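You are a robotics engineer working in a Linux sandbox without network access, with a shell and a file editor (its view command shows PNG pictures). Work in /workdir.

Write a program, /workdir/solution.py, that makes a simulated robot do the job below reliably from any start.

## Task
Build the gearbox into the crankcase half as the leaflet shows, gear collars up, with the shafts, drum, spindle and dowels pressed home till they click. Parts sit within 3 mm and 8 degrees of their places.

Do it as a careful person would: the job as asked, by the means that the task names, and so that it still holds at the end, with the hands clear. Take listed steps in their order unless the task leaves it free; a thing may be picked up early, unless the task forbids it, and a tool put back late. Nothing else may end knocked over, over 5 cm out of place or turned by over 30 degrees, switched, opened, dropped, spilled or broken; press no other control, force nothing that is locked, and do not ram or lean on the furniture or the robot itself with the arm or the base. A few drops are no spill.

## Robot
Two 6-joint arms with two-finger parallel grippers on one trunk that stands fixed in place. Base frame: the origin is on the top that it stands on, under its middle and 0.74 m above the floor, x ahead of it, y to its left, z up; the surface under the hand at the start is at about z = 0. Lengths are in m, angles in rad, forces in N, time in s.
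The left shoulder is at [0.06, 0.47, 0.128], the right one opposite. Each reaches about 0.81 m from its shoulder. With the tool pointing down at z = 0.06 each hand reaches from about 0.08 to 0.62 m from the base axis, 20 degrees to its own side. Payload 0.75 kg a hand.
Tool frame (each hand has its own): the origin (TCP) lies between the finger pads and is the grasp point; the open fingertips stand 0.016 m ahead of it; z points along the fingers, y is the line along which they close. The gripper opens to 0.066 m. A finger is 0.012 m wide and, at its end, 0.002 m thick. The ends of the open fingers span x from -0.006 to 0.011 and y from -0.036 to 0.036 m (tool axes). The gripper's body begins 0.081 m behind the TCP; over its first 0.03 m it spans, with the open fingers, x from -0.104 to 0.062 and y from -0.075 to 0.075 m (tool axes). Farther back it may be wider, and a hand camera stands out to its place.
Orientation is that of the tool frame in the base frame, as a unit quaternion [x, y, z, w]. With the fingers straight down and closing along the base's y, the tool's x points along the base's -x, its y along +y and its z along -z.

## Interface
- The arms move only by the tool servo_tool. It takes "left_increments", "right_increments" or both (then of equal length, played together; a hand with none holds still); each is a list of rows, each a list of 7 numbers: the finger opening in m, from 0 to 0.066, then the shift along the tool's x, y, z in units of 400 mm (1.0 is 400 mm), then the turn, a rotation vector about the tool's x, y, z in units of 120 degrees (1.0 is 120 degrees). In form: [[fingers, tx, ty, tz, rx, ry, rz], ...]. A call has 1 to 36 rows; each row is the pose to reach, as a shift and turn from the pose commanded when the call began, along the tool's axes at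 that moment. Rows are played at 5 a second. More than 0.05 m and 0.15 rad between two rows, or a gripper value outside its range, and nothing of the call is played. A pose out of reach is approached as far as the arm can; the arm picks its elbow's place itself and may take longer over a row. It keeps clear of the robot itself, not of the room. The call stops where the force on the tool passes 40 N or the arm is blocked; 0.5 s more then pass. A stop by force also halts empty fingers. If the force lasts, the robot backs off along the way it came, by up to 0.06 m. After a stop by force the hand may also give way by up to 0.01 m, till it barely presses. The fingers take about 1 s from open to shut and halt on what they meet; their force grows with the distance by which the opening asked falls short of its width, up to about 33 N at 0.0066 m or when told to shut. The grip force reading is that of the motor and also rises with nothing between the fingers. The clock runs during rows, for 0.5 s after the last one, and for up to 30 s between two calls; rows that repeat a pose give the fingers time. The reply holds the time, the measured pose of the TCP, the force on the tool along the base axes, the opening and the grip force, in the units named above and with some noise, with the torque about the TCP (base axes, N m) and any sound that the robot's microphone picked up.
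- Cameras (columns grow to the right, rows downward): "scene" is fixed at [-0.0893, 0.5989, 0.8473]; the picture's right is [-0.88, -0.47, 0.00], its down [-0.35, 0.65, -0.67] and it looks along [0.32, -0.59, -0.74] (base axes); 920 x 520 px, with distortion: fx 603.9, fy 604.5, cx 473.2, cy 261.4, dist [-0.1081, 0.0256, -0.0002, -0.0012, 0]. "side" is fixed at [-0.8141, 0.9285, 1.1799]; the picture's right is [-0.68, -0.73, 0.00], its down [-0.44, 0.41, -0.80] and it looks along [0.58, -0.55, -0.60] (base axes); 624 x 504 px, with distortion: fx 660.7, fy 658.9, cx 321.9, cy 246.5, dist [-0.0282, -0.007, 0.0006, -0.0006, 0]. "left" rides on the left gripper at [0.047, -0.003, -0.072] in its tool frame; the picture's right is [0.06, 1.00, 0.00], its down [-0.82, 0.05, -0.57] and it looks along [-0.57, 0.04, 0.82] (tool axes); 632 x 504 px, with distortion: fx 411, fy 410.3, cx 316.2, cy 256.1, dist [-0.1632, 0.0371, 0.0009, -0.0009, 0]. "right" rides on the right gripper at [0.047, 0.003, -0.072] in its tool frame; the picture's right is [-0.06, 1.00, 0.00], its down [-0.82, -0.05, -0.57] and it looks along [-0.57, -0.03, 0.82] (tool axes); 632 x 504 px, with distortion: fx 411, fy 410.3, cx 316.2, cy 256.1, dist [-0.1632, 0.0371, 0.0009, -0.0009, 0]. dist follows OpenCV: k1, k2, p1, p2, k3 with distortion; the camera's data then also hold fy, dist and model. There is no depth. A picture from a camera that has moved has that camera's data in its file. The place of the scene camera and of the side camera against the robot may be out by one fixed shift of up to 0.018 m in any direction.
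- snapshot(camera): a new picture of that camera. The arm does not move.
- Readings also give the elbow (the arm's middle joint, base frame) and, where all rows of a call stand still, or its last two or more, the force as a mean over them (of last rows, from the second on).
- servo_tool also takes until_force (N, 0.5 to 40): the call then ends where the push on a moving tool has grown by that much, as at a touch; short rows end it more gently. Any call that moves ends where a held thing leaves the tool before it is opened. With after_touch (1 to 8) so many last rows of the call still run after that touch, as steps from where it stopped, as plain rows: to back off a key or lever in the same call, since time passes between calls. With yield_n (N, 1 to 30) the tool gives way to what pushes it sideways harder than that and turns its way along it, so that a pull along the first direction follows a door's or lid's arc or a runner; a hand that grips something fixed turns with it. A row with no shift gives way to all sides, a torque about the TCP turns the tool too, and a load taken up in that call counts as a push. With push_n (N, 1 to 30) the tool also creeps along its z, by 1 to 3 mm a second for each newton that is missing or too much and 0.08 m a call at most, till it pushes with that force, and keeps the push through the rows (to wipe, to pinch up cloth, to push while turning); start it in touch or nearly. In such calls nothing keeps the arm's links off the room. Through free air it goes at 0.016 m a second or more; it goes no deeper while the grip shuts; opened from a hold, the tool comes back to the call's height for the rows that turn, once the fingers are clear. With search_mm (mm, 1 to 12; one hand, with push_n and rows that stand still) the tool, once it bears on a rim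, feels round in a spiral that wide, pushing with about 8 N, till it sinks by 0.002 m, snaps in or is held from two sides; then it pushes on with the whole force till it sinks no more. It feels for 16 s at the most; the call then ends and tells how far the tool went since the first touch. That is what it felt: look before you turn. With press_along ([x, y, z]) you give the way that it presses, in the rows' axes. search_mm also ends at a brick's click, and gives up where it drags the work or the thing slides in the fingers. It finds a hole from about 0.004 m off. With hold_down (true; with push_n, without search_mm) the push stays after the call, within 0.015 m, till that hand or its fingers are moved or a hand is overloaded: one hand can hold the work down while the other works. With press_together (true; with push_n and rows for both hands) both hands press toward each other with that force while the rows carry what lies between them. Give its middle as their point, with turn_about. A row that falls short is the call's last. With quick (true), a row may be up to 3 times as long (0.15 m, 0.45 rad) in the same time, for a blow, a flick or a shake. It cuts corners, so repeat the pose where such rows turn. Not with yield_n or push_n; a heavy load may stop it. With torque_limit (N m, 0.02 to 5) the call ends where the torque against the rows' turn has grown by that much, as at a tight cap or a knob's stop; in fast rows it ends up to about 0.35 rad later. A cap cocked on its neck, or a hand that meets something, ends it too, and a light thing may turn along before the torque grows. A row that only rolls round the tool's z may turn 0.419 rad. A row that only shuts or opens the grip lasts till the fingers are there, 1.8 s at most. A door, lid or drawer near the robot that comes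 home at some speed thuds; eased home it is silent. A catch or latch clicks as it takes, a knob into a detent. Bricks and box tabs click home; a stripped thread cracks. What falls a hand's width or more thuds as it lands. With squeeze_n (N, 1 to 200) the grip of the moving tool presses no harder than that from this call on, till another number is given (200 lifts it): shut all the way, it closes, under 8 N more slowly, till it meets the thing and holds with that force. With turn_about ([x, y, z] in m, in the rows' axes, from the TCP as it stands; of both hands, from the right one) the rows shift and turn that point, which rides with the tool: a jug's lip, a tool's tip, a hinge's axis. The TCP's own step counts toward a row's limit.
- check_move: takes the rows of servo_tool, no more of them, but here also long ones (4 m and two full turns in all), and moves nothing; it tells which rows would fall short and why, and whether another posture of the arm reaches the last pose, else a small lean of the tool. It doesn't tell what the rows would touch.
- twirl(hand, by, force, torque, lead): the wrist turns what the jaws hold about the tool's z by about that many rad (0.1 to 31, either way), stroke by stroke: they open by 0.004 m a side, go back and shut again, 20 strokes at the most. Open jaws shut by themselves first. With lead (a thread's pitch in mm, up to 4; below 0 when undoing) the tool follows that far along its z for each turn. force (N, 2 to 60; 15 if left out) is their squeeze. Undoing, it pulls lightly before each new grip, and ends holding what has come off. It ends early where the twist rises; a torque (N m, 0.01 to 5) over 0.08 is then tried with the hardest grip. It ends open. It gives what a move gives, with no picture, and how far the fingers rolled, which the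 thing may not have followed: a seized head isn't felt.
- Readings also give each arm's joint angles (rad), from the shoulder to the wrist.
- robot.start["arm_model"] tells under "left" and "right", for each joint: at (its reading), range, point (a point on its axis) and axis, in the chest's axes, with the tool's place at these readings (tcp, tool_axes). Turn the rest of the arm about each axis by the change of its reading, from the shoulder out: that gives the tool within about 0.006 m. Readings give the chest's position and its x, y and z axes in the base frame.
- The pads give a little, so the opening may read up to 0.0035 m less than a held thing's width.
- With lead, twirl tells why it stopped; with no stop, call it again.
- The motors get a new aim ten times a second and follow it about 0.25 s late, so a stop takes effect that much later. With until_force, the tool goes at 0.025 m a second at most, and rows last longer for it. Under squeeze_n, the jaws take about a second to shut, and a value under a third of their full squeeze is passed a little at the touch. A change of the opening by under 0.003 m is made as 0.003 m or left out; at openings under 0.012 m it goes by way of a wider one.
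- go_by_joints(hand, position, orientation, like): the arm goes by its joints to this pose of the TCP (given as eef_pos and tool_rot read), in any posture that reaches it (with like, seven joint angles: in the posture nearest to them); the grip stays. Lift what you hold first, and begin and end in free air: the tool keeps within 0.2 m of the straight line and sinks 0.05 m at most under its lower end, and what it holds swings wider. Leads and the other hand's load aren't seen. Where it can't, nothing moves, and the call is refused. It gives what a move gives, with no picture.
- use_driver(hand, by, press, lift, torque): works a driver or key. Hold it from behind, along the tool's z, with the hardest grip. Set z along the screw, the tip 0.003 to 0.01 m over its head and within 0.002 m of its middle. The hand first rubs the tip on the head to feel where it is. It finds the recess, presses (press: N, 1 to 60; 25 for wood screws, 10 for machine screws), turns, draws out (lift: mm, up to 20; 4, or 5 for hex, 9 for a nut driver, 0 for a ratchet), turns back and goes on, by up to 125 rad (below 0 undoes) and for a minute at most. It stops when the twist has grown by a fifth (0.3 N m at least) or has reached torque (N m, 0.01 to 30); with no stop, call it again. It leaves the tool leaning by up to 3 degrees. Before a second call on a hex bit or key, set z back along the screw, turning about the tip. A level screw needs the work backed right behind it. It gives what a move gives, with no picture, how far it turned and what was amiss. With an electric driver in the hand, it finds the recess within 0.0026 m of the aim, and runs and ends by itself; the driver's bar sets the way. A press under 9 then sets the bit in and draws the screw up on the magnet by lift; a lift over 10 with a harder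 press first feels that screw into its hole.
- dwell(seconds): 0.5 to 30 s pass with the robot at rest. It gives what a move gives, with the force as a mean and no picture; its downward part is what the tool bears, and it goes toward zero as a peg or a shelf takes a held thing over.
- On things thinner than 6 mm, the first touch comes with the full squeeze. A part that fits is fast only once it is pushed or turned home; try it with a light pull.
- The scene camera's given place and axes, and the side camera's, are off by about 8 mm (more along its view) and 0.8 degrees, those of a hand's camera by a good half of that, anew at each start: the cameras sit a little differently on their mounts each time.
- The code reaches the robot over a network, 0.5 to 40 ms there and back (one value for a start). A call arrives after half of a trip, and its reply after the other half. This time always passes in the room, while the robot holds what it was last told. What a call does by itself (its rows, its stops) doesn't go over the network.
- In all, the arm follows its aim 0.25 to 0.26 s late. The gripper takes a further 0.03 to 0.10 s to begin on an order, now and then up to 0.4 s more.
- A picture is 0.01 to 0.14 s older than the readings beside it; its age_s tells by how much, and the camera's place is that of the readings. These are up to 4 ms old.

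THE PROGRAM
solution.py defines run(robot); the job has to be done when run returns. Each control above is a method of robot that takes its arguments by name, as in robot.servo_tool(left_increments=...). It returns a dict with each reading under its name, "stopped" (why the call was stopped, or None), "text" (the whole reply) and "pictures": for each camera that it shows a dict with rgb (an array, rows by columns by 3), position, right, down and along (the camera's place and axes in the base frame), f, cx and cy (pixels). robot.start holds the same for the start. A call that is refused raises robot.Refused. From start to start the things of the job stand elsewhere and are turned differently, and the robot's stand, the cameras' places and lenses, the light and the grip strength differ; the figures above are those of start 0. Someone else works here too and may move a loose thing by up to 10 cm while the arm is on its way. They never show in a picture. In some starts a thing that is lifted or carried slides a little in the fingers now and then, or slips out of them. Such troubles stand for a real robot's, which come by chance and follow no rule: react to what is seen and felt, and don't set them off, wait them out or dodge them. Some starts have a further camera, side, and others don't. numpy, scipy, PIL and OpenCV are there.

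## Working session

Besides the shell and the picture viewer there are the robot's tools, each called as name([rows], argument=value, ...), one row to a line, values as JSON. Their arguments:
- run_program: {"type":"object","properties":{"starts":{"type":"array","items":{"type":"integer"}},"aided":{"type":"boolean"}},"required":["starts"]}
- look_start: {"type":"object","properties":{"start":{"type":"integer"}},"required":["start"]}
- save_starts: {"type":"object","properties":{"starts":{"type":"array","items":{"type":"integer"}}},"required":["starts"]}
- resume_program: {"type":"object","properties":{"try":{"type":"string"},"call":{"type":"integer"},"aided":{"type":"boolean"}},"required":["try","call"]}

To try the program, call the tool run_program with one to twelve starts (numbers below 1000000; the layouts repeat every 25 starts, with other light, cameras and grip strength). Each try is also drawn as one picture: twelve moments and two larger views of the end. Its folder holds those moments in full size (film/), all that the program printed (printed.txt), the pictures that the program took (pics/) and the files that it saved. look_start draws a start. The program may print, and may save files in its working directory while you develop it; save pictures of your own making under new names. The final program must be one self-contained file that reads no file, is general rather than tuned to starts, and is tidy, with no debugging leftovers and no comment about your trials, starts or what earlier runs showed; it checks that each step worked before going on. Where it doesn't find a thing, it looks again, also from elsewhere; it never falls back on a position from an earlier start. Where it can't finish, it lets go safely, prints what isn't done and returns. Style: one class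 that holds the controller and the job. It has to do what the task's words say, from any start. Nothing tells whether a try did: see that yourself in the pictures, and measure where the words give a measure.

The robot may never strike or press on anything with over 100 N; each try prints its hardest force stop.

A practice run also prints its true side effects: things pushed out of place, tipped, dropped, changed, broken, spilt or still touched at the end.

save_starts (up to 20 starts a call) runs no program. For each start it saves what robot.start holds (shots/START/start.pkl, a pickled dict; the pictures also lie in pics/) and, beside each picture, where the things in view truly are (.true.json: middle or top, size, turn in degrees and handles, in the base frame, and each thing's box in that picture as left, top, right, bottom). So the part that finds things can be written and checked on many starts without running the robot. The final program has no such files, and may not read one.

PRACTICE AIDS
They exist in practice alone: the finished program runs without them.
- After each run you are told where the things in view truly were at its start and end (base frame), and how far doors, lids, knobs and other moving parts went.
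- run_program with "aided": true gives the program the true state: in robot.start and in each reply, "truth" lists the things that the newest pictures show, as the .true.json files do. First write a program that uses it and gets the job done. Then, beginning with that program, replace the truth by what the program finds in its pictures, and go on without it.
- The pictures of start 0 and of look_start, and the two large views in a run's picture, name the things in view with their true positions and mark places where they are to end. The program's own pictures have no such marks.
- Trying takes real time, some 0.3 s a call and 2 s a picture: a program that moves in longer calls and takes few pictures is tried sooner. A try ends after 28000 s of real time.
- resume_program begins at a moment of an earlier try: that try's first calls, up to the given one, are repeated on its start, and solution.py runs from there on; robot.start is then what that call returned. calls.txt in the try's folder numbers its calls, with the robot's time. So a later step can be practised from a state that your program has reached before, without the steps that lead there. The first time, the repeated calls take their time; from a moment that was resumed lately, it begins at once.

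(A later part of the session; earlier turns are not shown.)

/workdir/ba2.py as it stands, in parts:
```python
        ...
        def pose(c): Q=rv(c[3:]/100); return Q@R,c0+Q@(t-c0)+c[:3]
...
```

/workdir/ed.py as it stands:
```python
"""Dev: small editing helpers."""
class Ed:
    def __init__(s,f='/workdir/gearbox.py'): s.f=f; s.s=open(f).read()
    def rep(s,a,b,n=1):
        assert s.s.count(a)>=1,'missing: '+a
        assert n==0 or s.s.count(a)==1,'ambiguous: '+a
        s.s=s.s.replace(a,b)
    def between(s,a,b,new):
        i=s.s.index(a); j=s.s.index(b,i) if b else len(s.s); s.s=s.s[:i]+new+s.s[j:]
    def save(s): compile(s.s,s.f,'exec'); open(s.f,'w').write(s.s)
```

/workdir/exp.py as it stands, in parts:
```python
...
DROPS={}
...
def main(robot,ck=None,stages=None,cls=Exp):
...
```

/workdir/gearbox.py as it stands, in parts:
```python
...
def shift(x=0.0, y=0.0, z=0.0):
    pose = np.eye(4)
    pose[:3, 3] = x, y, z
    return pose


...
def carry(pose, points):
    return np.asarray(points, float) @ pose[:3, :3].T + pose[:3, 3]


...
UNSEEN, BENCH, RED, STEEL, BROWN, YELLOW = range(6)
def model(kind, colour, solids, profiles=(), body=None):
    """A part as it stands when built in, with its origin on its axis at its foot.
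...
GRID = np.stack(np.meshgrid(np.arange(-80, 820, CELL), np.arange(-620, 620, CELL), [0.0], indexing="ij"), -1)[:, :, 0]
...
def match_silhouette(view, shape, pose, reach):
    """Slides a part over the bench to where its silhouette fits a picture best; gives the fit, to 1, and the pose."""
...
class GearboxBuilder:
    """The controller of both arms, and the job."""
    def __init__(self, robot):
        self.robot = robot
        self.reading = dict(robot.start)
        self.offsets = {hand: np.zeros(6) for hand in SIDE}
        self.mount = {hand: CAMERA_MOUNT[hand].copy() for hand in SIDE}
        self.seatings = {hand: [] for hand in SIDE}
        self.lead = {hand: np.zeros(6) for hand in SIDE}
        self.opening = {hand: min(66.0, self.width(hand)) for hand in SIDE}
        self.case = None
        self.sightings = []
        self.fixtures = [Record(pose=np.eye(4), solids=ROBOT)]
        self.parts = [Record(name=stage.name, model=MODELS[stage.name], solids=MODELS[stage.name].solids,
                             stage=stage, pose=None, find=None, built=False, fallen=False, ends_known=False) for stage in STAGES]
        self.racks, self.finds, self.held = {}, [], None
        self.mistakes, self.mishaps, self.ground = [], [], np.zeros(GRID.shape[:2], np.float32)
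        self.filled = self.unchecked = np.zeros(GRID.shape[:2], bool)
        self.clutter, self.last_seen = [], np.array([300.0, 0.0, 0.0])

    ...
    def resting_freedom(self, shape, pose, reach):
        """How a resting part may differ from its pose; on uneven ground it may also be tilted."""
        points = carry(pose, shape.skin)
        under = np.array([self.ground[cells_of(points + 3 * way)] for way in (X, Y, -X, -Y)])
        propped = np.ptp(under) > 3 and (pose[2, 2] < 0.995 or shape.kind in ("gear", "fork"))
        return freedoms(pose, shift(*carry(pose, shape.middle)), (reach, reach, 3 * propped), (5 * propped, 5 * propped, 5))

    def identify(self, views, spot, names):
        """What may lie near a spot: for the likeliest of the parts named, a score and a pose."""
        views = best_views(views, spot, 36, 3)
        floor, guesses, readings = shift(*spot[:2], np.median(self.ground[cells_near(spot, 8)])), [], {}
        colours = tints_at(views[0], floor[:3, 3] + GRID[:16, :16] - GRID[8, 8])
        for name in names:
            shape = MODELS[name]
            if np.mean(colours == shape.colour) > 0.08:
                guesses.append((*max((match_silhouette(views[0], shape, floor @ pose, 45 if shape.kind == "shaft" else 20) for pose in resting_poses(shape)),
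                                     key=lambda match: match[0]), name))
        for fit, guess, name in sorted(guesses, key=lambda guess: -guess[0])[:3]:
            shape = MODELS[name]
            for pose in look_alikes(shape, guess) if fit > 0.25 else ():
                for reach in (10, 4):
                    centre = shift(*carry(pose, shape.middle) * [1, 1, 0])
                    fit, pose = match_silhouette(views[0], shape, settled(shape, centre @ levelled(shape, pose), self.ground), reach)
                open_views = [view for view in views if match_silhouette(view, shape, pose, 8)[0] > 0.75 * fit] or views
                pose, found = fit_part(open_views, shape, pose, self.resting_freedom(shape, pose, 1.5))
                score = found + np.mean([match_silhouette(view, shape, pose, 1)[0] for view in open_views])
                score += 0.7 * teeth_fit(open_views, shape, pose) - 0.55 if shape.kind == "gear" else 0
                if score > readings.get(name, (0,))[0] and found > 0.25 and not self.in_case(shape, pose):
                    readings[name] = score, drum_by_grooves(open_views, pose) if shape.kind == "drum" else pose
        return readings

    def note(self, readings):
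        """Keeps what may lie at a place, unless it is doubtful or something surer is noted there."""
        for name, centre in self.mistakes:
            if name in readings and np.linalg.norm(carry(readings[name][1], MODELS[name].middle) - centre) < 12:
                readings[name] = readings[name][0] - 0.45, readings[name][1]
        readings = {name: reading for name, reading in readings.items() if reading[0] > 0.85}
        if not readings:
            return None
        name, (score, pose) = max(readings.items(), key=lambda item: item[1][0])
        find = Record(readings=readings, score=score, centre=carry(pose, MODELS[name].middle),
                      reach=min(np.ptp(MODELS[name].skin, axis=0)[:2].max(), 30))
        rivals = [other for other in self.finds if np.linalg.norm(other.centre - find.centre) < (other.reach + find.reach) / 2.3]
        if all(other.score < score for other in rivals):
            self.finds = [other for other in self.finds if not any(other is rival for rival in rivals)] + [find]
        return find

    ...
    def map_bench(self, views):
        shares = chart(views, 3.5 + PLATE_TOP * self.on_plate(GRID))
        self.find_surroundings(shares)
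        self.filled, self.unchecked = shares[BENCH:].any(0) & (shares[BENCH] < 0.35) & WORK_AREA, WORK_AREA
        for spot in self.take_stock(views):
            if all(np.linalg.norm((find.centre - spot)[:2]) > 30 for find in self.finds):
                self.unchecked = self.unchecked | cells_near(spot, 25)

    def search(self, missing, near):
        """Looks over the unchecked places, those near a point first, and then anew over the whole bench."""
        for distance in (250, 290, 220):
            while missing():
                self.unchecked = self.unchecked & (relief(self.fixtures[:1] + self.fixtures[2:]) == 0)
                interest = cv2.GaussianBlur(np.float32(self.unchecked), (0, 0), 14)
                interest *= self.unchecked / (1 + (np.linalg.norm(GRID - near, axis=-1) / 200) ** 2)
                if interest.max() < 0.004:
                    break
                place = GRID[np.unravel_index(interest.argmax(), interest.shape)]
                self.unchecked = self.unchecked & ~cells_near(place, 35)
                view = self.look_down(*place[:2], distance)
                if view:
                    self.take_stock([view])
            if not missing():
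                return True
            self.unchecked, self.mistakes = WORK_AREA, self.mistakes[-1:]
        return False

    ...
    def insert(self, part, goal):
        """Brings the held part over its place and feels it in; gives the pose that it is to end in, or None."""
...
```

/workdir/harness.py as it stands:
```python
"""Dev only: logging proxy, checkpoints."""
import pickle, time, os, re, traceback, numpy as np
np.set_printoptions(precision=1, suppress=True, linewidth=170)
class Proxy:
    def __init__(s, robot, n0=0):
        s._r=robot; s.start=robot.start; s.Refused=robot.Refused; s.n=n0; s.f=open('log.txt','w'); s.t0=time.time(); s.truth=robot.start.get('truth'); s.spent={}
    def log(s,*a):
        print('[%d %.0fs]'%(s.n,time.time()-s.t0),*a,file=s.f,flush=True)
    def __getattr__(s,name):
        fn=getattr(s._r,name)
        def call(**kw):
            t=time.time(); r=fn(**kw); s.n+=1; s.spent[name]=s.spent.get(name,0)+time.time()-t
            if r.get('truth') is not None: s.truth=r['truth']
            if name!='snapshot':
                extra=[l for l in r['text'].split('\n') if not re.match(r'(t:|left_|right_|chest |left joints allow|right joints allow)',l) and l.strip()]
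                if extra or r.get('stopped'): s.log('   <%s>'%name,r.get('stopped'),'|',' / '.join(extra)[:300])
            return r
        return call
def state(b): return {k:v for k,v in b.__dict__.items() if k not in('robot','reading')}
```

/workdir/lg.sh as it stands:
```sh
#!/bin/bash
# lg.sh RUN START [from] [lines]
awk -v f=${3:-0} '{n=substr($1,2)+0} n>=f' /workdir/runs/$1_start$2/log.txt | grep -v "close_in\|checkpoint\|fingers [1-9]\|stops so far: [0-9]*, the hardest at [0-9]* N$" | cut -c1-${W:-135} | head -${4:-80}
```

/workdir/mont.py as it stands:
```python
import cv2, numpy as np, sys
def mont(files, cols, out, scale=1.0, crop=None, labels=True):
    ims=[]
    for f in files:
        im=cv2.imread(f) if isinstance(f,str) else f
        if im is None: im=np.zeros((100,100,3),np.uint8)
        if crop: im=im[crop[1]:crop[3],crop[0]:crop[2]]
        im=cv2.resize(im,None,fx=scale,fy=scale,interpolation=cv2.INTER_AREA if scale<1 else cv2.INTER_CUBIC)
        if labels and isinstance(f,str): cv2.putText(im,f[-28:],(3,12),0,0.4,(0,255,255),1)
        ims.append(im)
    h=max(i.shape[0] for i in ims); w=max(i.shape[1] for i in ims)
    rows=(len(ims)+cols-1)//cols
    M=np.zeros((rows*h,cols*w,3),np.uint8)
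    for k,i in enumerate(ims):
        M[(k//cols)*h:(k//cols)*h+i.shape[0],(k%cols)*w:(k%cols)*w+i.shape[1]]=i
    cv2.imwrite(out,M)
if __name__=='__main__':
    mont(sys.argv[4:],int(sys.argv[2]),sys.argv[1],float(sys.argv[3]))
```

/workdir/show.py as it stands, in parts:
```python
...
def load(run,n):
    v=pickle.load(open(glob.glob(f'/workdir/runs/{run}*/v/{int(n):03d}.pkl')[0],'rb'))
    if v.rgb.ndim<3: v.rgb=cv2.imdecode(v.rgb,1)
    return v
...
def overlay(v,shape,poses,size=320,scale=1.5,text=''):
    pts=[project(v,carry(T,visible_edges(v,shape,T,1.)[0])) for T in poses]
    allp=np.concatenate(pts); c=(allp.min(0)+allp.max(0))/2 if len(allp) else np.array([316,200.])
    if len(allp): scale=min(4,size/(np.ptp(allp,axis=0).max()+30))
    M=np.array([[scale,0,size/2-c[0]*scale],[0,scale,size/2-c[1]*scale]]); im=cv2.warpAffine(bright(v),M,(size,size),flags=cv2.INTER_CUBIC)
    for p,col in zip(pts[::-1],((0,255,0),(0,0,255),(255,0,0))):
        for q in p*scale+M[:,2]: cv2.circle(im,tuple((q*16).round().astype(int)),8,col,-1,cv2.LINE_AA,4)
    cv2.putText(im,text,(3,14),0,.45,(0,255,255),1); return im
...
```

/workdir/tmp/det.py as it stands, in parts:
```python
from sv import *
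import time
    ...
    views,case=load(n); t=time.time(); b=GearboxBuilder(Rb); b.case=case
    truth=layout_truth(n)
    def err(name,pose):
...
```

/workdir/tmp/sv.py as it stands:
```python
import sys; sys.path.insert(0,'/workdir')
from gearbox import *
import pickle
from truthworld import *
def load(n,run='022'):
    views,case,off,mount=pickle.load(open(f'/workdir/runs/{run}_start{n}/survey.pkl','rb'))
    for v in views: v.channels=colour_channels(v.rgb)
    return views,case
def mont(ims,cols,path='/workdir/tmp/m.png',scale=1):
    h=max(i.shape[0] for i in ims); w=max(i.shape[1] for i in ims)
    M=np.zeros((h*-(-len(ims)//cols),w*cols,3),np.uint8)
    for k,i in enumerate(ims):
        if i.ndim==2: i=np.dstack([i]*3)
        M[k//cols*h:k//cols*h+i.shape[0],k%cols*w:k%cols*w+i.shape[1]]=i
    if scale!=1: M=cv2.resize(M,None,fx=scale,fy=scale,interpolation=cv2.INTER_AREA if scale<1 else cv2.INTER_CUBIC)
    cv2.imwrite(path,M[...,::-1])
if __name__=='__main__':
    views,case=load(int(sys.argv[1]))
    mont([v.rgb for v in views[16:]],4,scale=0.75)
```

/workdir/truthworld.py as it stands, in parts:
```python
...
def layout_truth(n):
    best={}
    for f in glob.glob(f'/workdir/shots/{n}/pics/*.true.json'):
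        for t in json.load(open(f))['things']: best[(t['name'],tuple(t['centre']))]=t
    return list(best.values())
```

```bash
cd /workdir && cat truthworld.py | head -30; sed -i "s|def load(n,run='022'):|def load(n,run=None):\n    import glob; run=run or sorted(glob.glob(f'/workdir/runs/*_start{n}/survey.pkl'))[-1].split('/')[-2].split('_')[0]|" tmp/sv.py; sed -i 's/^from sv import/from tmp.sv import/; s/layout_truth(n)/layout_truth(n%25)/' tmp/det.py; (python -m tmp.det 100 101 102 103 104 105 22 > tmp/d1.txt 2>&1; cp tmp/m.png tmp/m1.png) & python -m tmp.det 6 7 8 9 10 11 12 13 14 15 > tmp/d2.txt 2>&1; wait; cat tmp/d1.txt tmp/d2.txt | cut -c1-170
```

```text
"""Dev only: world from the true state."""
from gearbox import *
import json,glob,pickle
def part_pose(t):
    m=MODELS[t['name']]; c=1000*np.array(t['centre']); yaw=t['yaw']*DEG
    if t['name']=='shift fork': return shift(*c)@turn(Z*yaw)@shift(-19.5,0,-8)
    if t['tilt']>45:
        T=shift(*c)@turn(Z*yaw)@turn(Y*t['tilt']*DEG)@shift(z=-m.height/2); return T
    return shift(*c)@turn(Z*(yaw if t['name']=='oil strainer' else 0))@shift(z=-m.height/2-(.5 if m.kind=='shaft' else 0))
def furnish(b,truth):
    b.parts=[Record(name=t['name'],model=MODELS[t['name']],solids=MODELS[t['name']].solids,pose=part_pose(t),seated=False) for t in truth if t['name'] in MODELS]
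    P={}
    for p in b.parts: P.setdefault(p.name,p)
    T={t['name']:t for t in truth}
    b.fixtures=b.fixtures[:1]+[Record(pose=b.case,solids=CASE),Record(pose=b.case@shift(180,18,0)@turn(Y*25*DEG),solids=[block((0,0),(250,0),450,0,320)]),
      Record(pose=b.case,solids=[block((-600,-760),(600,-760),400,0,900),block((600,-800),(600,800),400,0,900)])]
    if 'mainshaft' in T:
        t=T['mainshaft']; R=shift(*(1000*np.array(t['centre'][:2])))@turn(Z*t['yaw']*DEG)@shift(77); b.fixtures.append(Record(pose=R,solids=SHAFT_RACK))
        if 'kick spindle' not in P: b.parts.append(Record(name='kick spindle',model=MODELS['kick spindle'],solids=MODELS['kick spindle'].solids,pose=shift(*carry(R,[83,0,6])),seated=False))
    if 'oil strainer' in T:
        t=T['oil strainer']; b.fixtures.append(Record(pose=shift(*(1000*np.array(t['centre'][:2])))@turn(Z*t['yaw']*DEG)@shift(-33,28),solids=WASHER_RACK))
def layout_truth(n):
    best={}
    for f in glob.glob(f'/workdir/shots/{n}/pics/*.true.json'):
        for t in json.load(open(f))['things']: best[(t['name'],tuple(t['centre']))]=t
    return list(best.values())
100 t 19.7 offset [-7.3 -0.3  0. ] finds 18 clutter 96 unchecked 31039
   missing shift drum
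   kick pinion [ 0.4 -0.6  0. ] {'kick pinion': np.float64(1.01)}
101 t 18.6 offset [6.1 1.9 0. ] finds 19 clutter 74 unchecked 27963
   kick pinion [-3.3 -3.8  0. ] {'kick pinion': np.float64(1.02)}
102 t 19.8 offset [-1.5  0.6  0. ] finds 18 clutter 76 unchecked 29589
   missing kick pinion
103 t 19.8 offset [-1.4 -1.1 -0. ] finds 19 clutter 72 unchecked 27332
   kick spindle None {'kick spindle': np.float64(0.88)}
104 t 19.9 offset [-3.9 -0.6  0. ] finds 18 clutter 90 unchecked 30259
   missing kick pinion
105 t 18.9 offset [ 5.1  0.1 -0. ] finds 19 clutter 72 unchecked 30999
   thrust washer [-3.5 -2.5 -0. ] {'thrust washer': np.float64(1.82)}
   kick pinion [0.3 1.  0. ] {'kick pinion': np.float64(0.98)}
   case dowel None {'case dowel': np.float64(0.95)}
22 t 16.4 offset [ 7.4 -1.   0. ] finds 19 clutter 75 unchecked 28630
   large mainshaft gear [-2.6 -3.  -1. ] {'large mainshaft gear': np.float64(1.29), 'small countershaft gear': np.float64(0.94)}
   kick pinion [-0.1  2.3  0. ] {'kick pinion': np.float64(0.99)}
6 t 18.8 offset [-0.7  4.2  0. ] finds 19 clutter 76 unchecked 31723
   mainshaft [-4.1  0.8 -1. ] {'mainshaft': np.float64(1.49)}
   large mainshaft gear [-4.6 -2.7 -1. ] {'large mainshaft gear': np.float64(1.39)}
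   shift drum [-0.5  1.2  4.9] {'shift drum': np.float64(1.21)}
   kick pinion [-4.  -1.9  0. ] {'kick pinion': np.float64(1.08)}
7 t 18.0 offset [ 2.6 -1.7 -0. ] finds 18 clutter 72 unchecked 36188
   missing shift drum
   kick pinion [1.1 0.3 0. ] {'kick pinion': np.float64(0.98)}
8 t 17.2 offset [-0.9  6.5 -0. ] finds 19 clutter 62 unchecked 25582
   mainshaft [-4.1  3.5 -1. ] {'mainshaft': np.float64(1.36)}
   largest countershaft gear [ 3.5 -3.7  0. ] {'largest countershaft gear': np.float64(1.49)}
   small mainshaft gear [-4.9 -0.8  0. ] {'small mainshaft gear': np.float64(1.13)}
   large countershaft gear [ 5.4 -4.   0. ] {'large countershaft gear': np.float64(1.67)}
   shift fork [ 0.4 -7.   0. ] {'shift fork': np.float64(1.47)}
   small countershaft gear [ 9.8 -4.4  0. ] {'small countershaft gear': np.float64(1.65)}
   shift fork [-5.9  0.4  0. ] {'shift fork': np.float64(1.44)}
   thrust washer [8.2 1.4 0. ] {'thrust washer': np.float64(1.76)}
   thrust washer [9.2 2.1 0. ] {'thrust washer': np.float64(1.6)}
   shift drum [-5.6 -2.7 -0.1] {'shift drum': np.float64(1.21), 'case dowel': np.float64(0.86)}
   oil strainer [9.5 1.6 0. ] {'oil strainer': np.float64(1.34)}
9 t 19.6 offset [ 0.6  0.7 -0. ] finds 17 clutter 69 unchecked 39453
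   small mainshaft gear [ 0.6 -0.9  0. ] {'small mainshaft gear': np.float64(0.99)}
   medium mainshaft gear [ 1.5  2.5 -0. ] {'medium mainshaft gear': np.float64(1.01)}
   missing shift drum
   missing kick pinion
10 t 15.0 offset [ 7.1 -0.8  0. ] finds 19 clutter 72 unchecked 27791
   mainshaft [-4.9  2.8 -1. ] {'mainshaft': np.float64(1.55)}
   kick spindle None {'kick spindle': np.float64(1.01)}
   kick pinion [-4.1 -1.9  0. ] {'kick pinion': np.float64(0.98)}
11 t 23.7 offset [-5.6  0.3 -0. ] finds 19 clutter 95 unchecked 34441
   kick pinion [0.2 1.5 0. ] {'kick pinion': np.float64(1.05)}
12 t 21.9 offset [ 5.3  1.6 -0. ] finds 18 clutter 128 unchecked 34349
   largest countershaft gear [ 4.1 -1.3  0. ] {'largest countershaft gear': np.float64(1.76), 'large countershaft gear': np.float64(0.93)}
   missing shift fork
   kick pinion [-0.6  2.7  0. ] {'kick pinion': np.float64(1.03)}
   case dowel None {'case dowel': np.float64(1.01)}
13 t 13.0 offset [ 3.3  0.9 -0. ] finds 19 clutter 124 unchecked 28967
14 t 10.7 offset [-0.9  1.1  0. ] finds 19 clutter 95 unchecked 32851
   mainshaft [-3.4  2.4 -1. ] {'mainshaft': np.float64(1.48)}
   kick pinion [-1.8 -0.8  0. ] {'kick pinion': np.float64(1.0)}
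15 t 11.3 offset [-3.3  1.8  0. ] finds 18 clutter 66 unchecked 38166
   countershaft [-5.4 -3.8 -1. ] {'countershaft': np.float64(1.41)}
   mainshaft [-3.3  2.1 -1. ] {'mainshaft': np.float64(1.56)}
   largest countershaft gear [ 2.6 -6.1 -0. ] {'largest countershaft gear': np.float64(1.72)}
   large countershaft gear [5.2 0.5 0. ] {'large countershaft gear': np.float64(1.51)}
   medium mainshaft gear [-4.5 -5.6 -0. ] {'medium mainshaft gear': np.float64(1.29)}
   small countershaft gear [ 6.6 -2.7  0. ] {'small countershaft gear': np.float64(1.64)}
   shift fork [-0.7  1.1  0. ] {'shift fork': np.float64(1.02)}
   thrust washer [3. 3. 0.] {'thrust washer': np.float64(1.7)}
   shift drum [ 0.   1.3 -0.1] {'shift drum': np.float64(0.92)}
   missing kick pinion
   case dowel None {'case dowel': np.float64(1.02)}
```

```bash
cd /workdir && cat > tmp/e5.py <<'EOF'
from ed import Ed
e=Ed()
e.rep('''- 0.55 if shape.kind == "gear" else 0''','''- 0.55 if shape.kind == "gear" and shape.colour == STEEL else 0''')
e.rep('''            yield name, (found + 0.5 + max(match_silhouette(view, shape, place, 1)[0] for view in best)) * (found > 0.28), place''',
'''            fit = max(match_silhouette(view, shape, place, 1)[0] for view in best) if shape.colour == STEEL else 0.4
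            yield name, (0.5 + found + fit) * (found > 0.28), place''')
e.save()
EOF
python -m tmp.e5; cat > tmp/a.py <<'EOF'
from tmp.sv import *
import gearbox
from show import overlay
np.set_printoptions(precision=1,suppress=True,linewidth=170)
class Rb: start={'left_width':.066,'right_width':.066}
ims=[]; _fit=gearbox.fit_part
def f(views,shape,pose,fr):
    r=_fit(views,shape,pose,fr); print('   fit',len(views),carry(pose,shape.middle),pose[:3,2],'->',carry(r[0],shape.middle),r[0][:3,2],'%.2f'%r[1],['%.2f'%match_silhouette(v,shape,r[0],1)[0] for v in views])
    ims.extend(overlay(v,shape,[pose,r[0]],size=300)[...,::-1] for v in views[:2]); return r
for n,name in ((100,'shift drum'),(7,'shift drum'),(9,'shift drum'),(15,'shift drum'),(12,'shift fork')):
    views,case=load(n); b=GearboxBuilder(Rb); b.case=case; gearbox.fit_part=_fit; b.map_bench(views); gearbox.fit_part=f
    for t in layout_truth(n%25):
        if t['name']==name:
            c=1000*np.array(t['centre']); print(n,c,t['yaw'],t['tilt']); print({k:v[0] for k,v in b.identify(views,c*[1,1,0]+[case[0,3]-round(case[0,3]/25)*25,0,0],[name]).items()})
mont(ims,6)
EOF
python -m tmp.a
```

```text
100 [235.  48.  21.] -179.0 104
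   fit 1 [227.5  55.   20.7] [0.9 0.3 0.2] -> [226.9  52.5  17.7] [1.  0.2 0.2] 0.30 ['0.38']
{'shift drum': np.float64(0.6819570379294243)}
7 [285. 260.  15.] 55.0 90
   fit 2 [290.8 244.4  14.9] [ 0.5  0.9 -0. ] -> [290.  244.9  14.9] [ 0.4  0.9 -0. ] 0.16 ['0.35', '0.19']
{}
9 [514.   0.  15.] 178.0 90
   fit 2 [517.    1.9  14.9] [ 0.  1. -0.] -> [516.    2.   14.9] [ 0.  1. -0.] 0.39 ['0.50', '0.43']
{'shift drum': np.float64(0.8587282132970748)}
15 [317. 217.  15.] -133.0 90
   fit 2 [308.6 216.3  14.9] [ 0.7  0.7 -0. ] -> [309.2 216.5  14.9] [ 0.7  0.7 -0. ] 0.32 ['0.80', '0.64']
{'shift drum': np.float64(1.040891168791089)}
12 [454.  14.   8.] 81.0 0
   fit 1 [457.9  16.6   8. ] [0. 0. 1.] -> [459.2  16.5   8. ] [0. 0. 1.] 0.78 ['0.81']
{'shift fork': np.float64(1.5918393677360214)}
12 [533. 266.   8.] 21.0 0
   fit 1 [537.4 271.7   8. ] [0. 0. 1.] -> [538.1 270.3   8. ] [0. 0. 1.] 0.73 ['0.52']
{'shift fork': np.float64(1.2514023457578607)}
```

View /workdir/tmp/m.png

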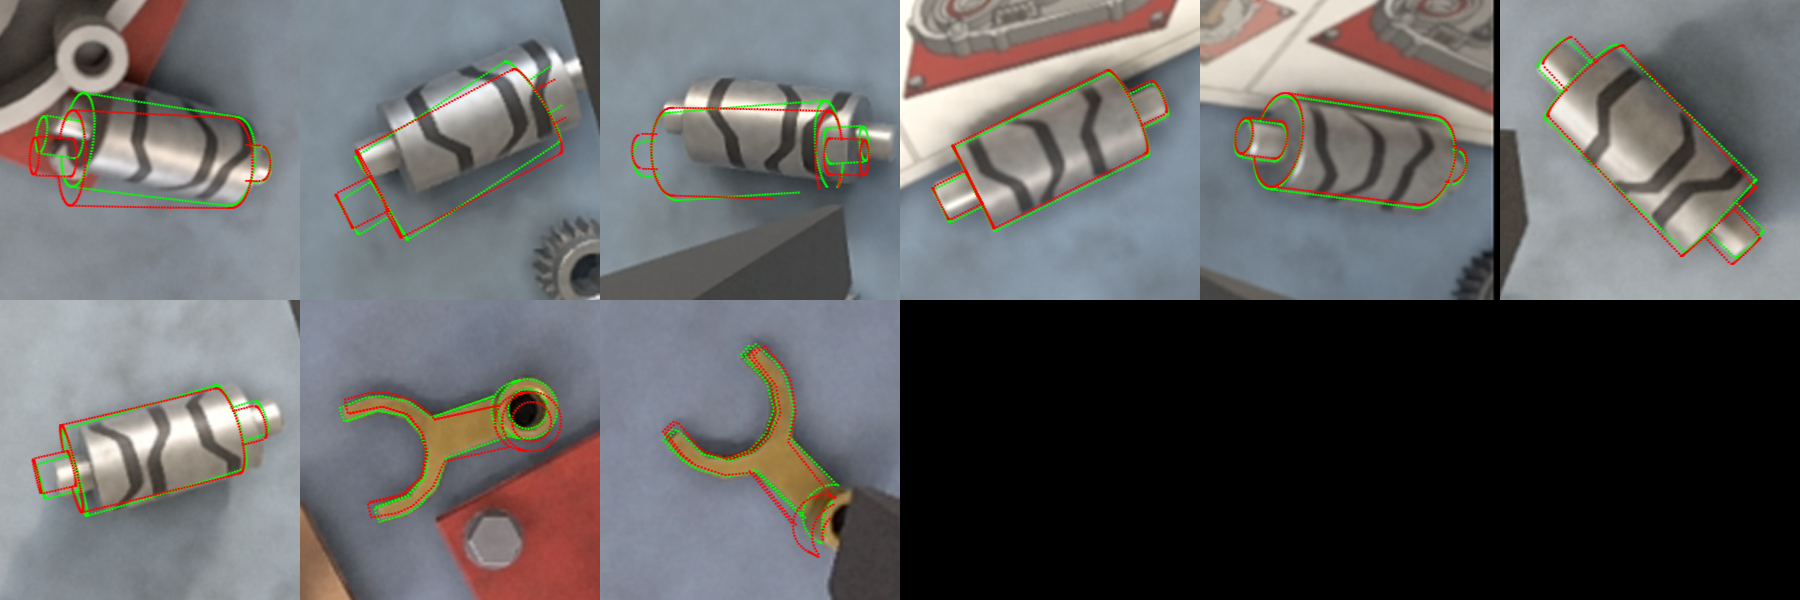

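```bash
cd /workdir && cat > tmp/e6.py <<'EOF'
from ed import Ed
e=Ed()
e.rep('''self.resting_freedom(shape, pose, 1.5))
                score''','''self.resting_freedom(shape, pose, max(1.5, shape.height / 20)))
                score''')
e.rep('''if reading[0] > 0.85}''','''if reading[0] > self.least_score}''')
e.rep('''self.mistakes, self.mishaps, self.ground = [], [], np.zeros(GRID.shape[:2], np.float32)''','''self.mistakes, self.mishaps, self.least_score = [], [], 0.85
        self.ground = np.zeros(GRID.shape[:2], np.float32)''')
e.rep('''        for distance in (250, 290, 220):
''','''        for distance, self.least_score in ((250, 0.85), (290, 0.78), (220, 0.7)):
''')
e.save()
EOF
python -m tmp.e6; cat > solution.py <<'EOF'
import sys; sys.path.insert(0,'/workdir')
from exp import *
import random
class T(Exp):
    def secure(s,part,view,felt_in):
        if part.model.kind=='washer' and felt_in: part.built=True; part.pose=shift(z=-55)@part.pose; return
        super().secure(part,view,felt_in)
    def search(s,missing,near):
        n=s.robot.n; r=super().search(lambda: missing() and s.robot.n<n+24,near); return r and not missing()
def run(robot):
    for k in (0,1,11,12,13,14,16): DROPS[k]=[random.choice([50,90,120,140])]
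    main(robot,stages=[0,1,11,12,13,14,16],cls=T)
EOF
```

```text
(no output)
```

run_program(starts=[106,107,108,109])

```text
start 106: the program ran to its end; ended at 1138 s after 511 calls; force stops 0; side effects: none; picture: runs/041_start106/film.png
truly, at the start (base frame, m): largest countershaft gear middle [0.219, -0.204, 0.008], turned 96.0 degrees; large countershaft gear middle [0.105, -0.031, 0.008], turned 88.0 degrees; small countershaft gear middle [0.315, -0.359, 0.008], turned 63.0 degrees; smallest countershaft gear middle [0.568, -0.325, 0.007], turned 1.0 degrees; small mainshaft gear middle [0.219, 0.176, 0.008], turned -155.0 degrees; medium mainshaft gear middle [0.305, 0.198, 0.008], turned -120.0 degrees; large mainshaft gear middle [0.27, 0.315, 0.007], turned -94.0 degrees; kick pinion middle [0.194, 0.253, 0.005], turned 144.0 degrees; shift fork middle [0.163, 0.043, 0.008], turned -90.0 degrees; shift fork middle [0.084, 0.071, 0.008], turned -20.0 degrees; thrust washer middle [0.448, -0.202, 0.025], turned -90.0 degrees; thrust washer middle [0.448, -0.258, 0.025], turned -90.0 degrees; oil strainer middle [0.402, -0.266, 0.033], turned -90.0 degrees; mainshaft middle [0.43, 0.356, 0.051], turned -89.0 degrees; countershaft middle [0.431, 0.306, 0.051], turned -89.0 degrees; shift drum middle [0.421, 0.095, 0.023], turned 141.0 degrees
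truly, at the end (base frame, m): largest countershaft gear middle [0.219, -0.204, 0.008], turned 96.0 degrees; large countershaft gear middle [0.105, -0.031, 0.008], turned 88.0 degrees; small countershaft gear middle [0.315, -0.359, 0.008], turned 63.0 degrees; smallest countershaft gear middle [0.568, -0.325, 0.007], turned 1.0 degrees; small mainshaft gear middle [0.197, 0.171, 0.008], turned -144.0 degrees; medium mainshaft gear middle [0.24, 0.212, 0.008], turned -154.0 degrees; large mainshaft gear middle [0.266, 0.316, 0.007], turned -94.0 degrees; kick pinion middle [0.194, 0.253, 0.005], turned 144.0 degrees; shift fork middle [0.163, 0.043, 0.008], turned -90.0 degrees; shift fork middle [0.084, 0.071, 0.008], turned -20.0 degrees; thrust washer middle [0.447, -0.203, 0.025], turned -91.0 degrees; thrust washer middle [0.325, -0.04, 0.041], turned -20.0 degrees; oil strainer middle [0.345, -0.278, 0.003], turned -74.0 degrees; mainshaft middle [0.325, 0.0, 0.073], turned 88.0 degrees; countershaft middle [0.325, -0.04, 0.073], turned 149.0 degrees; shift drum middle [0.388, -0.02, 0.068], turned 103.0 degrees
FAILED 11 thrust washer
FAILED 13 kick spindle
FAILED 16 oil strainer

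start 107: the program ran to its end; ended at 894 s after 497 calls; force stops 0; side effects: none; picture: runs/041_start107/film.png
truly, at the start (base frame, m): largest countershaft gear middle [0.228, -0.274, 0.008], turned -101.0 degrees; large countershaft gear middle [0.328, -0.31, 0.008], turned -46.0 degrees; small countershaft gear middle [0.211, -0.154, 0.008], turned -91.0 degrees; smallest countershaft gear middle [0.349, -0.214, 0.007], turned 118.0 degrees; small mainshaft gear middle [0.349, 0.237, 0.008], turned 74.0 degrees; medium mainshaft gear middle [0.595, 0.254, 0.008], turned 15.0 degrees; large mainshaft gear middle [0.262, 0.139, 0.007], turned -82.0 degrees; kick pinion middle [0.319, 0.343, 0.005], turned -36.0 degrees; shift fork middle [0.075, 0.166, 0.008], turned 20.0 degrees; shift fork middle [0.516, -0.056, 0.008], turned 15.0 degrees; thrust washer middle [0.47, -0.249, 0.025], turned -59.0 degrees; thrust washer middle [0.498, -0.297, 0.025], turned -59.0 degrees; oil strainer middle [0.463, -0.328, 0.033], turned -59.0 degrees; mainshaft middle [0.468, 0.335, 0.051], turned -100.0 degrees; countershaft middle [0.46, 0.286, 0.051], turned -100.0 degrees; shift drum middle [0.285, 0.26, 0.015], turned 55.0 degrees
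truly, at the end (base frame, m): largest countershaft gear middle [0.228, -0.274, 0.008], turned -101.0 degrees; large countershaft gear middle [0.328, -0.31, 0.008], turned -46.0 degrees; small countershaft gear middle [0.211, -0.154, 0.008], turned -91.0 degrees; smallest countershaft gear middle [0.349, -0.214, 0.007], turned 118.0 degrees; small mainshaft gear middle [0.349, 0.237, 0.008], turned 74.0 degrees; medium mainshaft gear middle [0.595, 0.254, 0.008], turned 15.0 degrees; large mainshaft gear middle [0.262, 0.139, 0.007], turned -82.0 degrees; kick pinion middle [0.307, 0.345, 0.005], turned -36.0 degrees; shift fork middle [0.075, 0.166, 0.008], turned 20.0 degrees; shift fork middle [0.516, -0.056, 0.008], turned 15.0 degrees; thrust washer middle [0.375, 0.0, 0.057], turned -33.0 degrees; thrust washer middle [0.375, -0.04, 0.041], turned -20.0 degrees; oil strainer middle [0.332, 0.022, 0.044], turned -90.0 degrees; mainshaft middle [0.375, 0.0, 0.073], turned 83.0 degrees; countershaft middle [0.375, -0.04, 0.073], turned 170.0 degrees; shift drum middle [0.438, -0.02, 0.068], turned 49.0 degrees

start 108: the program ran to its end; ended at 302 s after 142 calls; force stops 0; side effects: none; picture: runs/041_start108/film.png
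truly, at the start (base frame, m): largest countershaft gear middle [0.201, -0.053, 0.008], turned -20.0 degrees; large countershaft gear middle [0.152, -0.151, 0.008], turned -160.0 degrees; small countershaft gear middle [0.178, -0.352, 0.008], turned -29.0 degrees; smallest countershaft gear middle [0.227, 0.071, 0.007], turned -176.0 degrees; small mainshaft gear middle [0.17, 0.254, 0.008], turned 75.0 degrees; medium mainshaft gear middle [0.344, 0.261, 0.008], turned 92.0 degrees; large mainshaft gear middle [0.266, 0.157, 0.007], turned -134.0 degrees; kick pinion middle [0.485, 0.222, 0.005], turned -160.0 degrees; shift fork middle [0.297, 0.354, 0.008], turned -121.0 degrees; shift fork middle [0.114, 0.076, 0.008], turned 168.0 degrees; thrust washer middle [0.474, -0.267, 0.025], turned -72.0 degrees; thrust washer middle [0.491, -0.32, 0.025], turned -72.0 degrees; oil strainer middle [0.45, -0.342, 0.033], turned -72.0 degrees; mainshaft middle [0.41, 0.348, 0.051], turned -87.0 degrees; countershaft middle [0.413, 0.299, 0.051], turned -87.0 degrees; shift drum middle [0.058, 0.28, 0.015], turned 12.0 degrees
truly, at the end (base frame, m): largest countershaft gear middle [0.201, -0.053, 0.008], turned -20.0 degrees; large countershaft gear middle [0.152, -0.151, 0.008], turned -160.0 degrees; small countershaft gear middle [0.178, -0.352, 0.008], turned -29.0 degrees; smallest countershaft gear middle [0.227, 0.071, 0.007], turned -176.0 degrees; small mainshaft gear middle [0.17, 0.254, 0.008], turned 75.0 degrees; medium mainshaft gear middle [0.329, 0.255, 0.008], turned 93.0 degrees; large mainshaft gear middle [0.266, 0.157, 0.007], turned -134.0 degrees; kick pinion middle [0.485, 0.222, 0.005], turned -160.0 degrees; shift fork middle [0.297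, 0.354, 0.008], turned -121.0 degrees; shift fork middle [0.114, 0.076, 0.008], turned 168.0 degrees; thrust washer middle [0.474, -0.267, 0.025], turned -72.0 degrees; thrust washer middle [0.491, -0.32, 0.025], turned -72.0 degrees; oil strainer middle [0.45, -0.342, 0.033], turned -72.0 degrees; mainshaft middle [0.343, 0.309, 0.051], turned -163.0 degrees; countershaft middle [0.375, -0.04, 0.073], turned -116.0 degrees; shift drum middle [0.058, 0.28, 0.015], turned 12.0 degrees
nexpr>
    return any(not self.follow(hand, self.route(hand, goal, extra), speed) for extra, speed in ((0, 30), (60, 12)))
                   ~~~~~~~~~~~^^^^^^^^^^^^^^^^^^^^^^^^^^^^^^^^^^^^^^^^^^^^
  File "/workdir/gearbox.py", line 929, in follow
    stopped = self.play(hand, piece, **options)
  File "/workdir/gearbox.py", line 872, in play
    return self.send(hand, poses, way, **options)
           ~~~~~~~~~^^^^^^^^^^^^^^^^^^^^^^^^^^^^^
  File "/workdir/gearbox.py", line 861, in send
    raise InterruptedError(f"the {self.held.name} has slipped")
InterruptedError: the mainshaft has slipped

start 109: the program ran to its end; ended at 960 s after 507 calls; force stops 0; side effects: none; picture: runs/041_start109/film.png
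truly, at the start (base frame, m): largest countershaft gear middle [0.288, -0.306, 0.008], turned -44.0 degrees; large countershaft gear middle [0.427, -0.411, 0.008], turned -96.0 degrees; small countershaft gear middle [0.202, -0.145, 0.008], turned -171.0 degrees; smallest countershaft gear middle [0.473, -0.079, 0.007], turned 40.0 degrees; small mainshaft gear middle [0.222, 0.051, 0.008], turned 73.0 degrees; medium mainshaft gear middle [0.097, -0.021, 0.008], turned -45.0 degrees; large mainshaft gear middle [0.291, 0.31, 0.007], turned 94.0 degrees; kick pinion middle [0.476, 0.085, 0.005], turned 120.0 degrees; shift fork middle [0.587, 0.272, 0.008], turned 63.0 degrees; shift fork middle [0.082, 0.15, 0.008], turned 168.0 degrees; thrust washer middle [0.45, -0.216, 0.025], turned -92.0 degrees; thrust washer middle [0.448, -0.272, 0.025], turned -92.0 degrees; oil strainer middle [0.401, -0.278, 0.033], turned -92.0 degrees; mainshaft middle [0.384, 0.338, 0.051], turned -79.0 degrees; countershaft middle [0.394, 0.289, 0.051], turned -79.0 degrees; shift drum middle [0.514, 0.0, 0.015], turned 178.0 degrees
truly, at the end (base frame, m): largest countershaft gear middle [0.288, -0.306, 0.008], turned -44.0 degrees; large countershaft gear middle [0.427, -0.411, 0.008], turned -96.0 degrees; small countershaft gear middle [0.202, -0.145, 0.008], turned -171.0 degrees; smallest countershaft gear middle [0.473, -0.079, 0.007], turned 40.0 degrees; small mainshaft gear middle [0.222, 0.051, 0.008], turned 73.0 degrees; medium mainshaft gear middle [0.097, -0.021, 0.008], turned -45.0 degrees; large mainshaft gear middle [0.291, 0.31, 0.007], turned 94.0 degrees; kick pinion middle [0.476, 0.085, 0.005], turned 120.0 degrees; shift fork middle [0.587, 0.272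, 0.008], turned 63.0 degrees; shift fork middle [0.082, 0.15, 0.008], turned 168.0 degrees; thrust washer middle [0.325, 0.0, 0.057], turned -2.0 degrees; thrust washer middle [0.325, -0.04, 0.041], turned -6.0 degrees; oil strainer middle [0.347, -0.256, 0.003], turned -2.0 degrees; mainshaft middle [0.325, 0.0, 0.073], turned -15.0 degrees; countershaft middle [0.325, -0.04, 0.073], turned 161.0 degrees; shift drum middle [0.514, 0.0, 0.015], turned 178.0 degrees
FAILED 14 shift drum
FAILED 16 oil strainer
```

```bash
cd /workdir; python taps.py 041; cat > sh.sh <<'EOF'
#!/bin/bash
# sh.sh RUN START [from] [lines]: short log
W=${W:-150} /workdir/lg.sh $1 $2 ${3:-0} 100000 | grep -v "lean \|drift\|TAP\|lower \|snap$" | sed 's/the commanded pose is now.*//; s/^\[\([0-9]*\) [0-9]*s\] */\1 /' | head -${4:-80}
EOF
chmod +x sh.sh; ./sh.sh 041 106 0 110
```

```text
041_start106 L9 CS0SF CS1. MS0SF MS1. FAILED L17 W0SF W1. SP0SF SP0F L3 SP0F FAILED L11 DR0SF DR1 DR1. ST0SF ST0F L7 ST0F ST0F ST0F FAILED L12 [511 753s
041_start107 CS0SF CS1. MS0SF L4 MS1 MS1p. W0SF W2. W0SF W1. SP0SF SP1p SP1!S. DR0SF DR1. ST0SF ST1. L0 [497 550s
041_start108 CS0SF CS0F CS0F CS1. MS0S! CRASH CRASH.S L0 

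041_start109 L9 CS0SF CS2. MS0SF MS1. W0SF W2. W0SF W1. SP0SF SP2. FAILED L9 ST0SF ST0F ST0F ST0F L8 ST0F ST0F ST0F FAILED L11 [507 605s
62 case [326.9   2.9   0. ]
64 look_down 400.0 -16.0 250 right missing ['kick pinion']
66 look_down 254.0 -58.0 250 right missing ['countershaft', 'mainshaft', 'thrust washer', 'thrust washer', 'kick spindle', 'kick pinion', 'oil 
69 look_down 316.0 130.0 250 left missing ['countershaft', 'mainshaft', 'thrust washer', 'thrust washer', 'kick spindle', 'kick pinion', 'oil s
71 look_down 404.0 70.0 250 left missing ['mainshaft', 'thrust washer', 'thrust washer', 'oil strainer']
73 look_down 254.0 454.0 250 left missing ['mainshaft', 'thrust washer', 'thrust washer', 'oil strainer']
75 look_down 610.0 488.0 250 left missing ['mainshaft', 'thrust washer', 'thrust washer', 'oil strainer']
79 look_down 36.0 -330.0 250 right missing ['mainshaft', 'thrust washer', 'thrust washer', 'oil strainer']
83 look_down 712.0 280.0 250 left missing ['mainshaft', 'thrust washer', 'thrust washer', 'oil strainer']
88 look_down 714.0 -218.0 250 right missing ['mainshaft', 'thrust washer', 'thrust washer', 'oil strainer']
88 plan countershaft [431.9 309.7  50. ] axis [0. 0. 1.] cost 2.9 left (60, 20) to [326.8 -37.1  28.5] 1s
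92 rest moved [-4.1  3.6  0.1] rot [-0.  -0.  -0.1] tilt 0.0 found 0.63  
94 rest moved [ 0.6 -0.2  0.5] rot [-0.  -0.  -0.1] tilt 0.0 found 0.62  
99 fingers 0 -> 13.8 tool moved [-0.1  0.3 -0.7]
101 held moved [-0.4 -0.4  0.4] rot [ 0.3 -0.  -0.1] tilt 0.4 found 0.67  w 13.8
102 FORCED DROP from 120
104 fingers 0 -> 0.0 tool moved [0.3 0.4 1.8]
104 SLIPPED countershaft width 0.0 at [425.2 313.6 180.8]
104 FORGET countershaft
106 look_down 424.0 312.0 250 left missing ['countershaft', 'mainshaft', 'thrust washer', 'thrust washer', 'oil strainer']
108 look_down 430.0 218.0 250 left missing ['countershaft', 'thrust washer', 'thrust washer', 'oil strainer']
108 plan countershaft [427.  311.6  50. ] axis [0. 0. 1.] cost 2.9 left (70, 20) to [326.8 -37.1  28.5] 1s
110 rest moved [-1.8  1.9  0.6] rot [-0.2 -0.  -0.5] tilt 0.0 found 0.63  
112 rest moved [ 0.8  0.2 -0. ] rot [-0. -0. -0.] tilt 0.0 found 0.58  
116 fingers 0 -> 13.8 tool moved [-0.1 -0.2 -0.9]
118 held moved [-0.1  0.1  0. ] rot [ 0.2 -0.2 -0. ] tilt 0.7 found 0.64  w 13.8
120 held moved [ 0.1 -0.2 -0. ] rot [ 0.1 -0.2 -0. ] tilt 0.8 found 0.64  w 13.8
122 held moved [-0.2  0.3 -0. ] rot [ 0.   0.2 -0. ] tilt 0.2 found 0.62  w 13.8
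134 STAGE 0 countershaft done
134 plan mainshaft [423.7 360.7  50. ] axis [0. 0. 1.] cost 2.2 left (100, 20) to [326.9   2.9  28.5] 1s
136 rest moved [-3.4  1.5  1. ] rot [-0.  -0.  -0.1] tilt 0.0 found 0.46  
138 rest moved [0.4 0.1 0.2] rot [-0.1 -0.  -0.2] tilt 0.0 found 0.46  
144 fingers 0 -> 14.0 tool moved [ 0.5 -0.3  0.2]
146 held moved [-0.2  0.7  0. ] rot [ 0.4 -0.4 -0.1] tilt 1.0 found 0.53  w 14.0
147 FORCED DROP from 140
148 <servo_tool> None | heard: thud
149 fingers 0 -> 0.0 tool moved [ 0.  -0.1  0.4]
149 SLIPPED mainshaft width 0.0 at [420.  362.8 202.3]
149 FORGET mainshaft
151 look_down 420.0 364.0 250 left missing ['mainshaft', 'thrust washer', 'thrust washer', 'oil strainer']
153 look_down 382.0 276.0 250 left missing ['mainshaft', 'thrust washer', 'thrust washer', 'oil strainer']
153 plan mainshaft [422.6 360.6  50. ] axis [0. 0. 1.] cost 2.2 left (100, 20) to [326.9   2.9  28.5] 1s
155 rest moved [-3.8  1.1  1.1] rot [-0.  -0.  -0.1] tilt 0.0 found 0.44  
157 rest moved [0.5 0.  0.1] rot [ 0.1 -0.   0.3] tilt 0.0 found 0.44  
163 fingers 0 -> 14.0 tool moved [-0.2 -0.2  0.1]
165 held moved [-0.3  1.   0. ] rot [ 0.5 -0.5 -0.1] tilt 1.1 found 0.58  w 14.0
168 held moved [-0.1  0.3 -0.2] rot [-0.1  0.6  0. ] tilt 0.2 found 0.49  w 14.0
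170 held moved [ 0.   0.1 -0. ] rot [-0.1  0.1  0. ] tilt 0.1 found 0.48  w 14.0
189 STAGE 1 mainshaft done
191 look_down 358.0 442.0 250 left missing ['thrust washer', 'thrust washer', 'oil strainer']
193 look_down 306.0 526.0 250 left missing ['thrust washer', 'thrust washer', 'oil strainer']
195 look_down 40.0 358.0 250 left missing ['thrust washer', 'thrust washer', 'oil strainer']
197 look_down 324.0 324.0 250 left missing ['thrust washer', 'thrust washer', 'oil strainer']
201 look_down 720.0 -334.0 250 right missing ['thrust washer', 'thrust washer', 'oil strainer']
206 look_down 728.0 368.0 250 left missing ['thrust washer', 'thrust washer', 'oil strainer']
210 look_down 684.0 -524.0 250 right missing ['thrust washer', 'thrust washer', 'oil strainer']
213 look_down 420.0 364.0 290 left missing ['thrust washer', 'thrust washer', 'oil strainer']
213 STAGE 11 thrust washer FAILED
215 look_down 408.0 486.0 250 left missing ['thrust washer', 'thrust washer']
217 look_down 286.0 296.0 250 left missing ['thrust washer', 'thrust washer']
219 look_down 528.0 494.0 250 left missing ['thrust washer', 'thrust washer']
222 look_down 630.0 280.0 250 left missing ['thrust washer', 'thrust washer']
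224 look_down 228.0 496.0 250 left missing ['thrust washer', 'thrust washer']
226 look_down 214.0 174.0 250 left missing ['thrust washer', 'thrust washer']
228 look_down 426.0 26.0 250 left missing ['thrust washer', 'thrust washer']
230 look_down 98.0 132.0 250 left missing ['thrust washer', 'thrust washer']
233 look_down 420.0 -92.0 250 right missing ['thrust washer', 'thrust washer']
233 plan thrust washer [ 449. -256.   25.] axis [0. 0. 1.] cost 3.1 right (180, -10) to [326.8 -37.1 101. ] 2s
236 rest moved [1.1 1.1 0.9] rot [-0.1  0.   0.4] tilt 0.0 found 0.88  
238 rest moved [-0.2 -0.4  0.2] rot [ 0.   0.  -0.1] tilt 0.0 found 0.85  
242 fingers 0 -> 24.8 tool moved [-0.1 -0.8 -0.4]
244 held moved [-1.5  0.5 -1. ] rot [ 0. -3. -0.] tilt 3.5 found 0.88  w 24.8
245 FORCED DROP from 120
246 <servo_tool> None | heard: thud
247 fingers 0 -> 0.0 tool moved [-0.1  0.2  1.2]
247 SLIPPED thrust washer width 0.0 at [ 443.3 -257.5  156.4]
248 FORGET thrust washer
250 look_down 446.0 -258.0 250 right missing ['thrust washer']
250 plan thrust washer [ 447.9 -257.5   25. ] axis [0. 0. 1.] cost 3.1 right (180, -10) to [326.8 -37.1 101. ] 2s
252 rest moved [-0.7 -0.1  0.7] rot [-0.1 -0.   0.5] tilt 0.0 found 0.85  
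254 rest moved [ 0.2 -0.2  0.2] rot [-0.  -0.   0.2] tilt 0.0 found 0.84  
259 fingers 0 -> 24.8 tool moved [-0.1 -0.1 -0.2]
261 held moved [-1.4  0.6 -0.8] rot [ 0.1 -2.6 -0. ] tilt 3.1 found 0.87  w 24.8
264 held moved [ 0.1  0.1 -0.3] rot [-0.  -0.5  0. ] tilt 0.5 found 0.67  w 24.8
266 held moved [-0.   0.   0.2] rot [-0.   0.1 -0. ] tilt 0.8 found 0.67  w 24.8
282 STAGE 12 thrust washer done
282 plan kick spindle [430.4 200.7  58. ] axis [0. 0. 1.] cost 4.0 left (30, 30) to [303.1 -74.9  28.5] 1s
285 rest moved [ 3.9  5.2 -1.2] rot [0.1 0.  0.2] tilt 0.0 found 0.53  
287 rest moved [-0.2 -0.8  1.4] rot [-0.3 -0.  -0.5] tilt 0.0 found 0.44  
296 fingers 0 -> 13.8 tool moved [ 0.3 -0.2  0.1]
298 held moved [-1.3 -0.1 -0. ] rot [-0.1  0.4  0.1] tilt 1.4 found 0.67  w 13.8
299 FORCED DROP from 50
301 fingers 0 -> 13.8 tool moved [-0.2 -0.2  0.4]
301 SLIPPED kick spindle width 13.799999999999999 at [432.1 204.8 124.8]
302 <servo_tool> None | left hand out of reach, approached as far as the arm can: row 8 (row 8: the arm would meet the robot's body; short b
311 <servo_tool> None | left hand out of reach, approached as far as the arm can: row 3 (row 3: the arm would meet the robot's body; short b
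312 <servo_tool> None | left hand out of reach, approached as far as the arm can: row 1 (row 1: the arm would meet the robot's body; short b
314 <servo_tool> None | left hand out of reach, approached as far as the arm can: row 1 (row 1: the arm would meet the robot's body; short b
315 <servo_tool> None | left hand out of reach, approached as far as the arm can: row 3 (row 3: the arm would meet the robot's body; short b
315 FORGET kick spindle
317 look_down 244.0 134.0 250 left missing ['kick spindle']
317 plan kick spindle [251.7 148.5  10.2] axis [-0.8 -0.6 -0.1] cost 13.8 left (-145, -15) to [303.1 -74.9  28.5] 1s
320 rest moved [ 3.2 -1.6  1.5] rot [-0.2 -0.   0.6] tilt 93.1 found 0.60  
322 rest moved [-1.8 -1.  11.6] rot [-0.1  7.9 -0.2] tilt 101.1 found 0.80  
324 FORGET kick spindle
326 look_down 254.0 146.0 250 left missing ['kick spindle']
328 look_down 296.0 230.0 250 left missing ['kick spindle']
330 look_down 318.0 68.0 250 left missing ['kick spindle']
330 plan kick spindle [240.  144.9  10.1] axis [ 0.7  0.7 -0.1] cost 5.4 left (-136, 45) to [303.1 -74.9  28.5] 1s
332 rest moved [0. 0. 0.] rot [0. 0. 0.] tilt 93.2 found 0.16  MISSING
```

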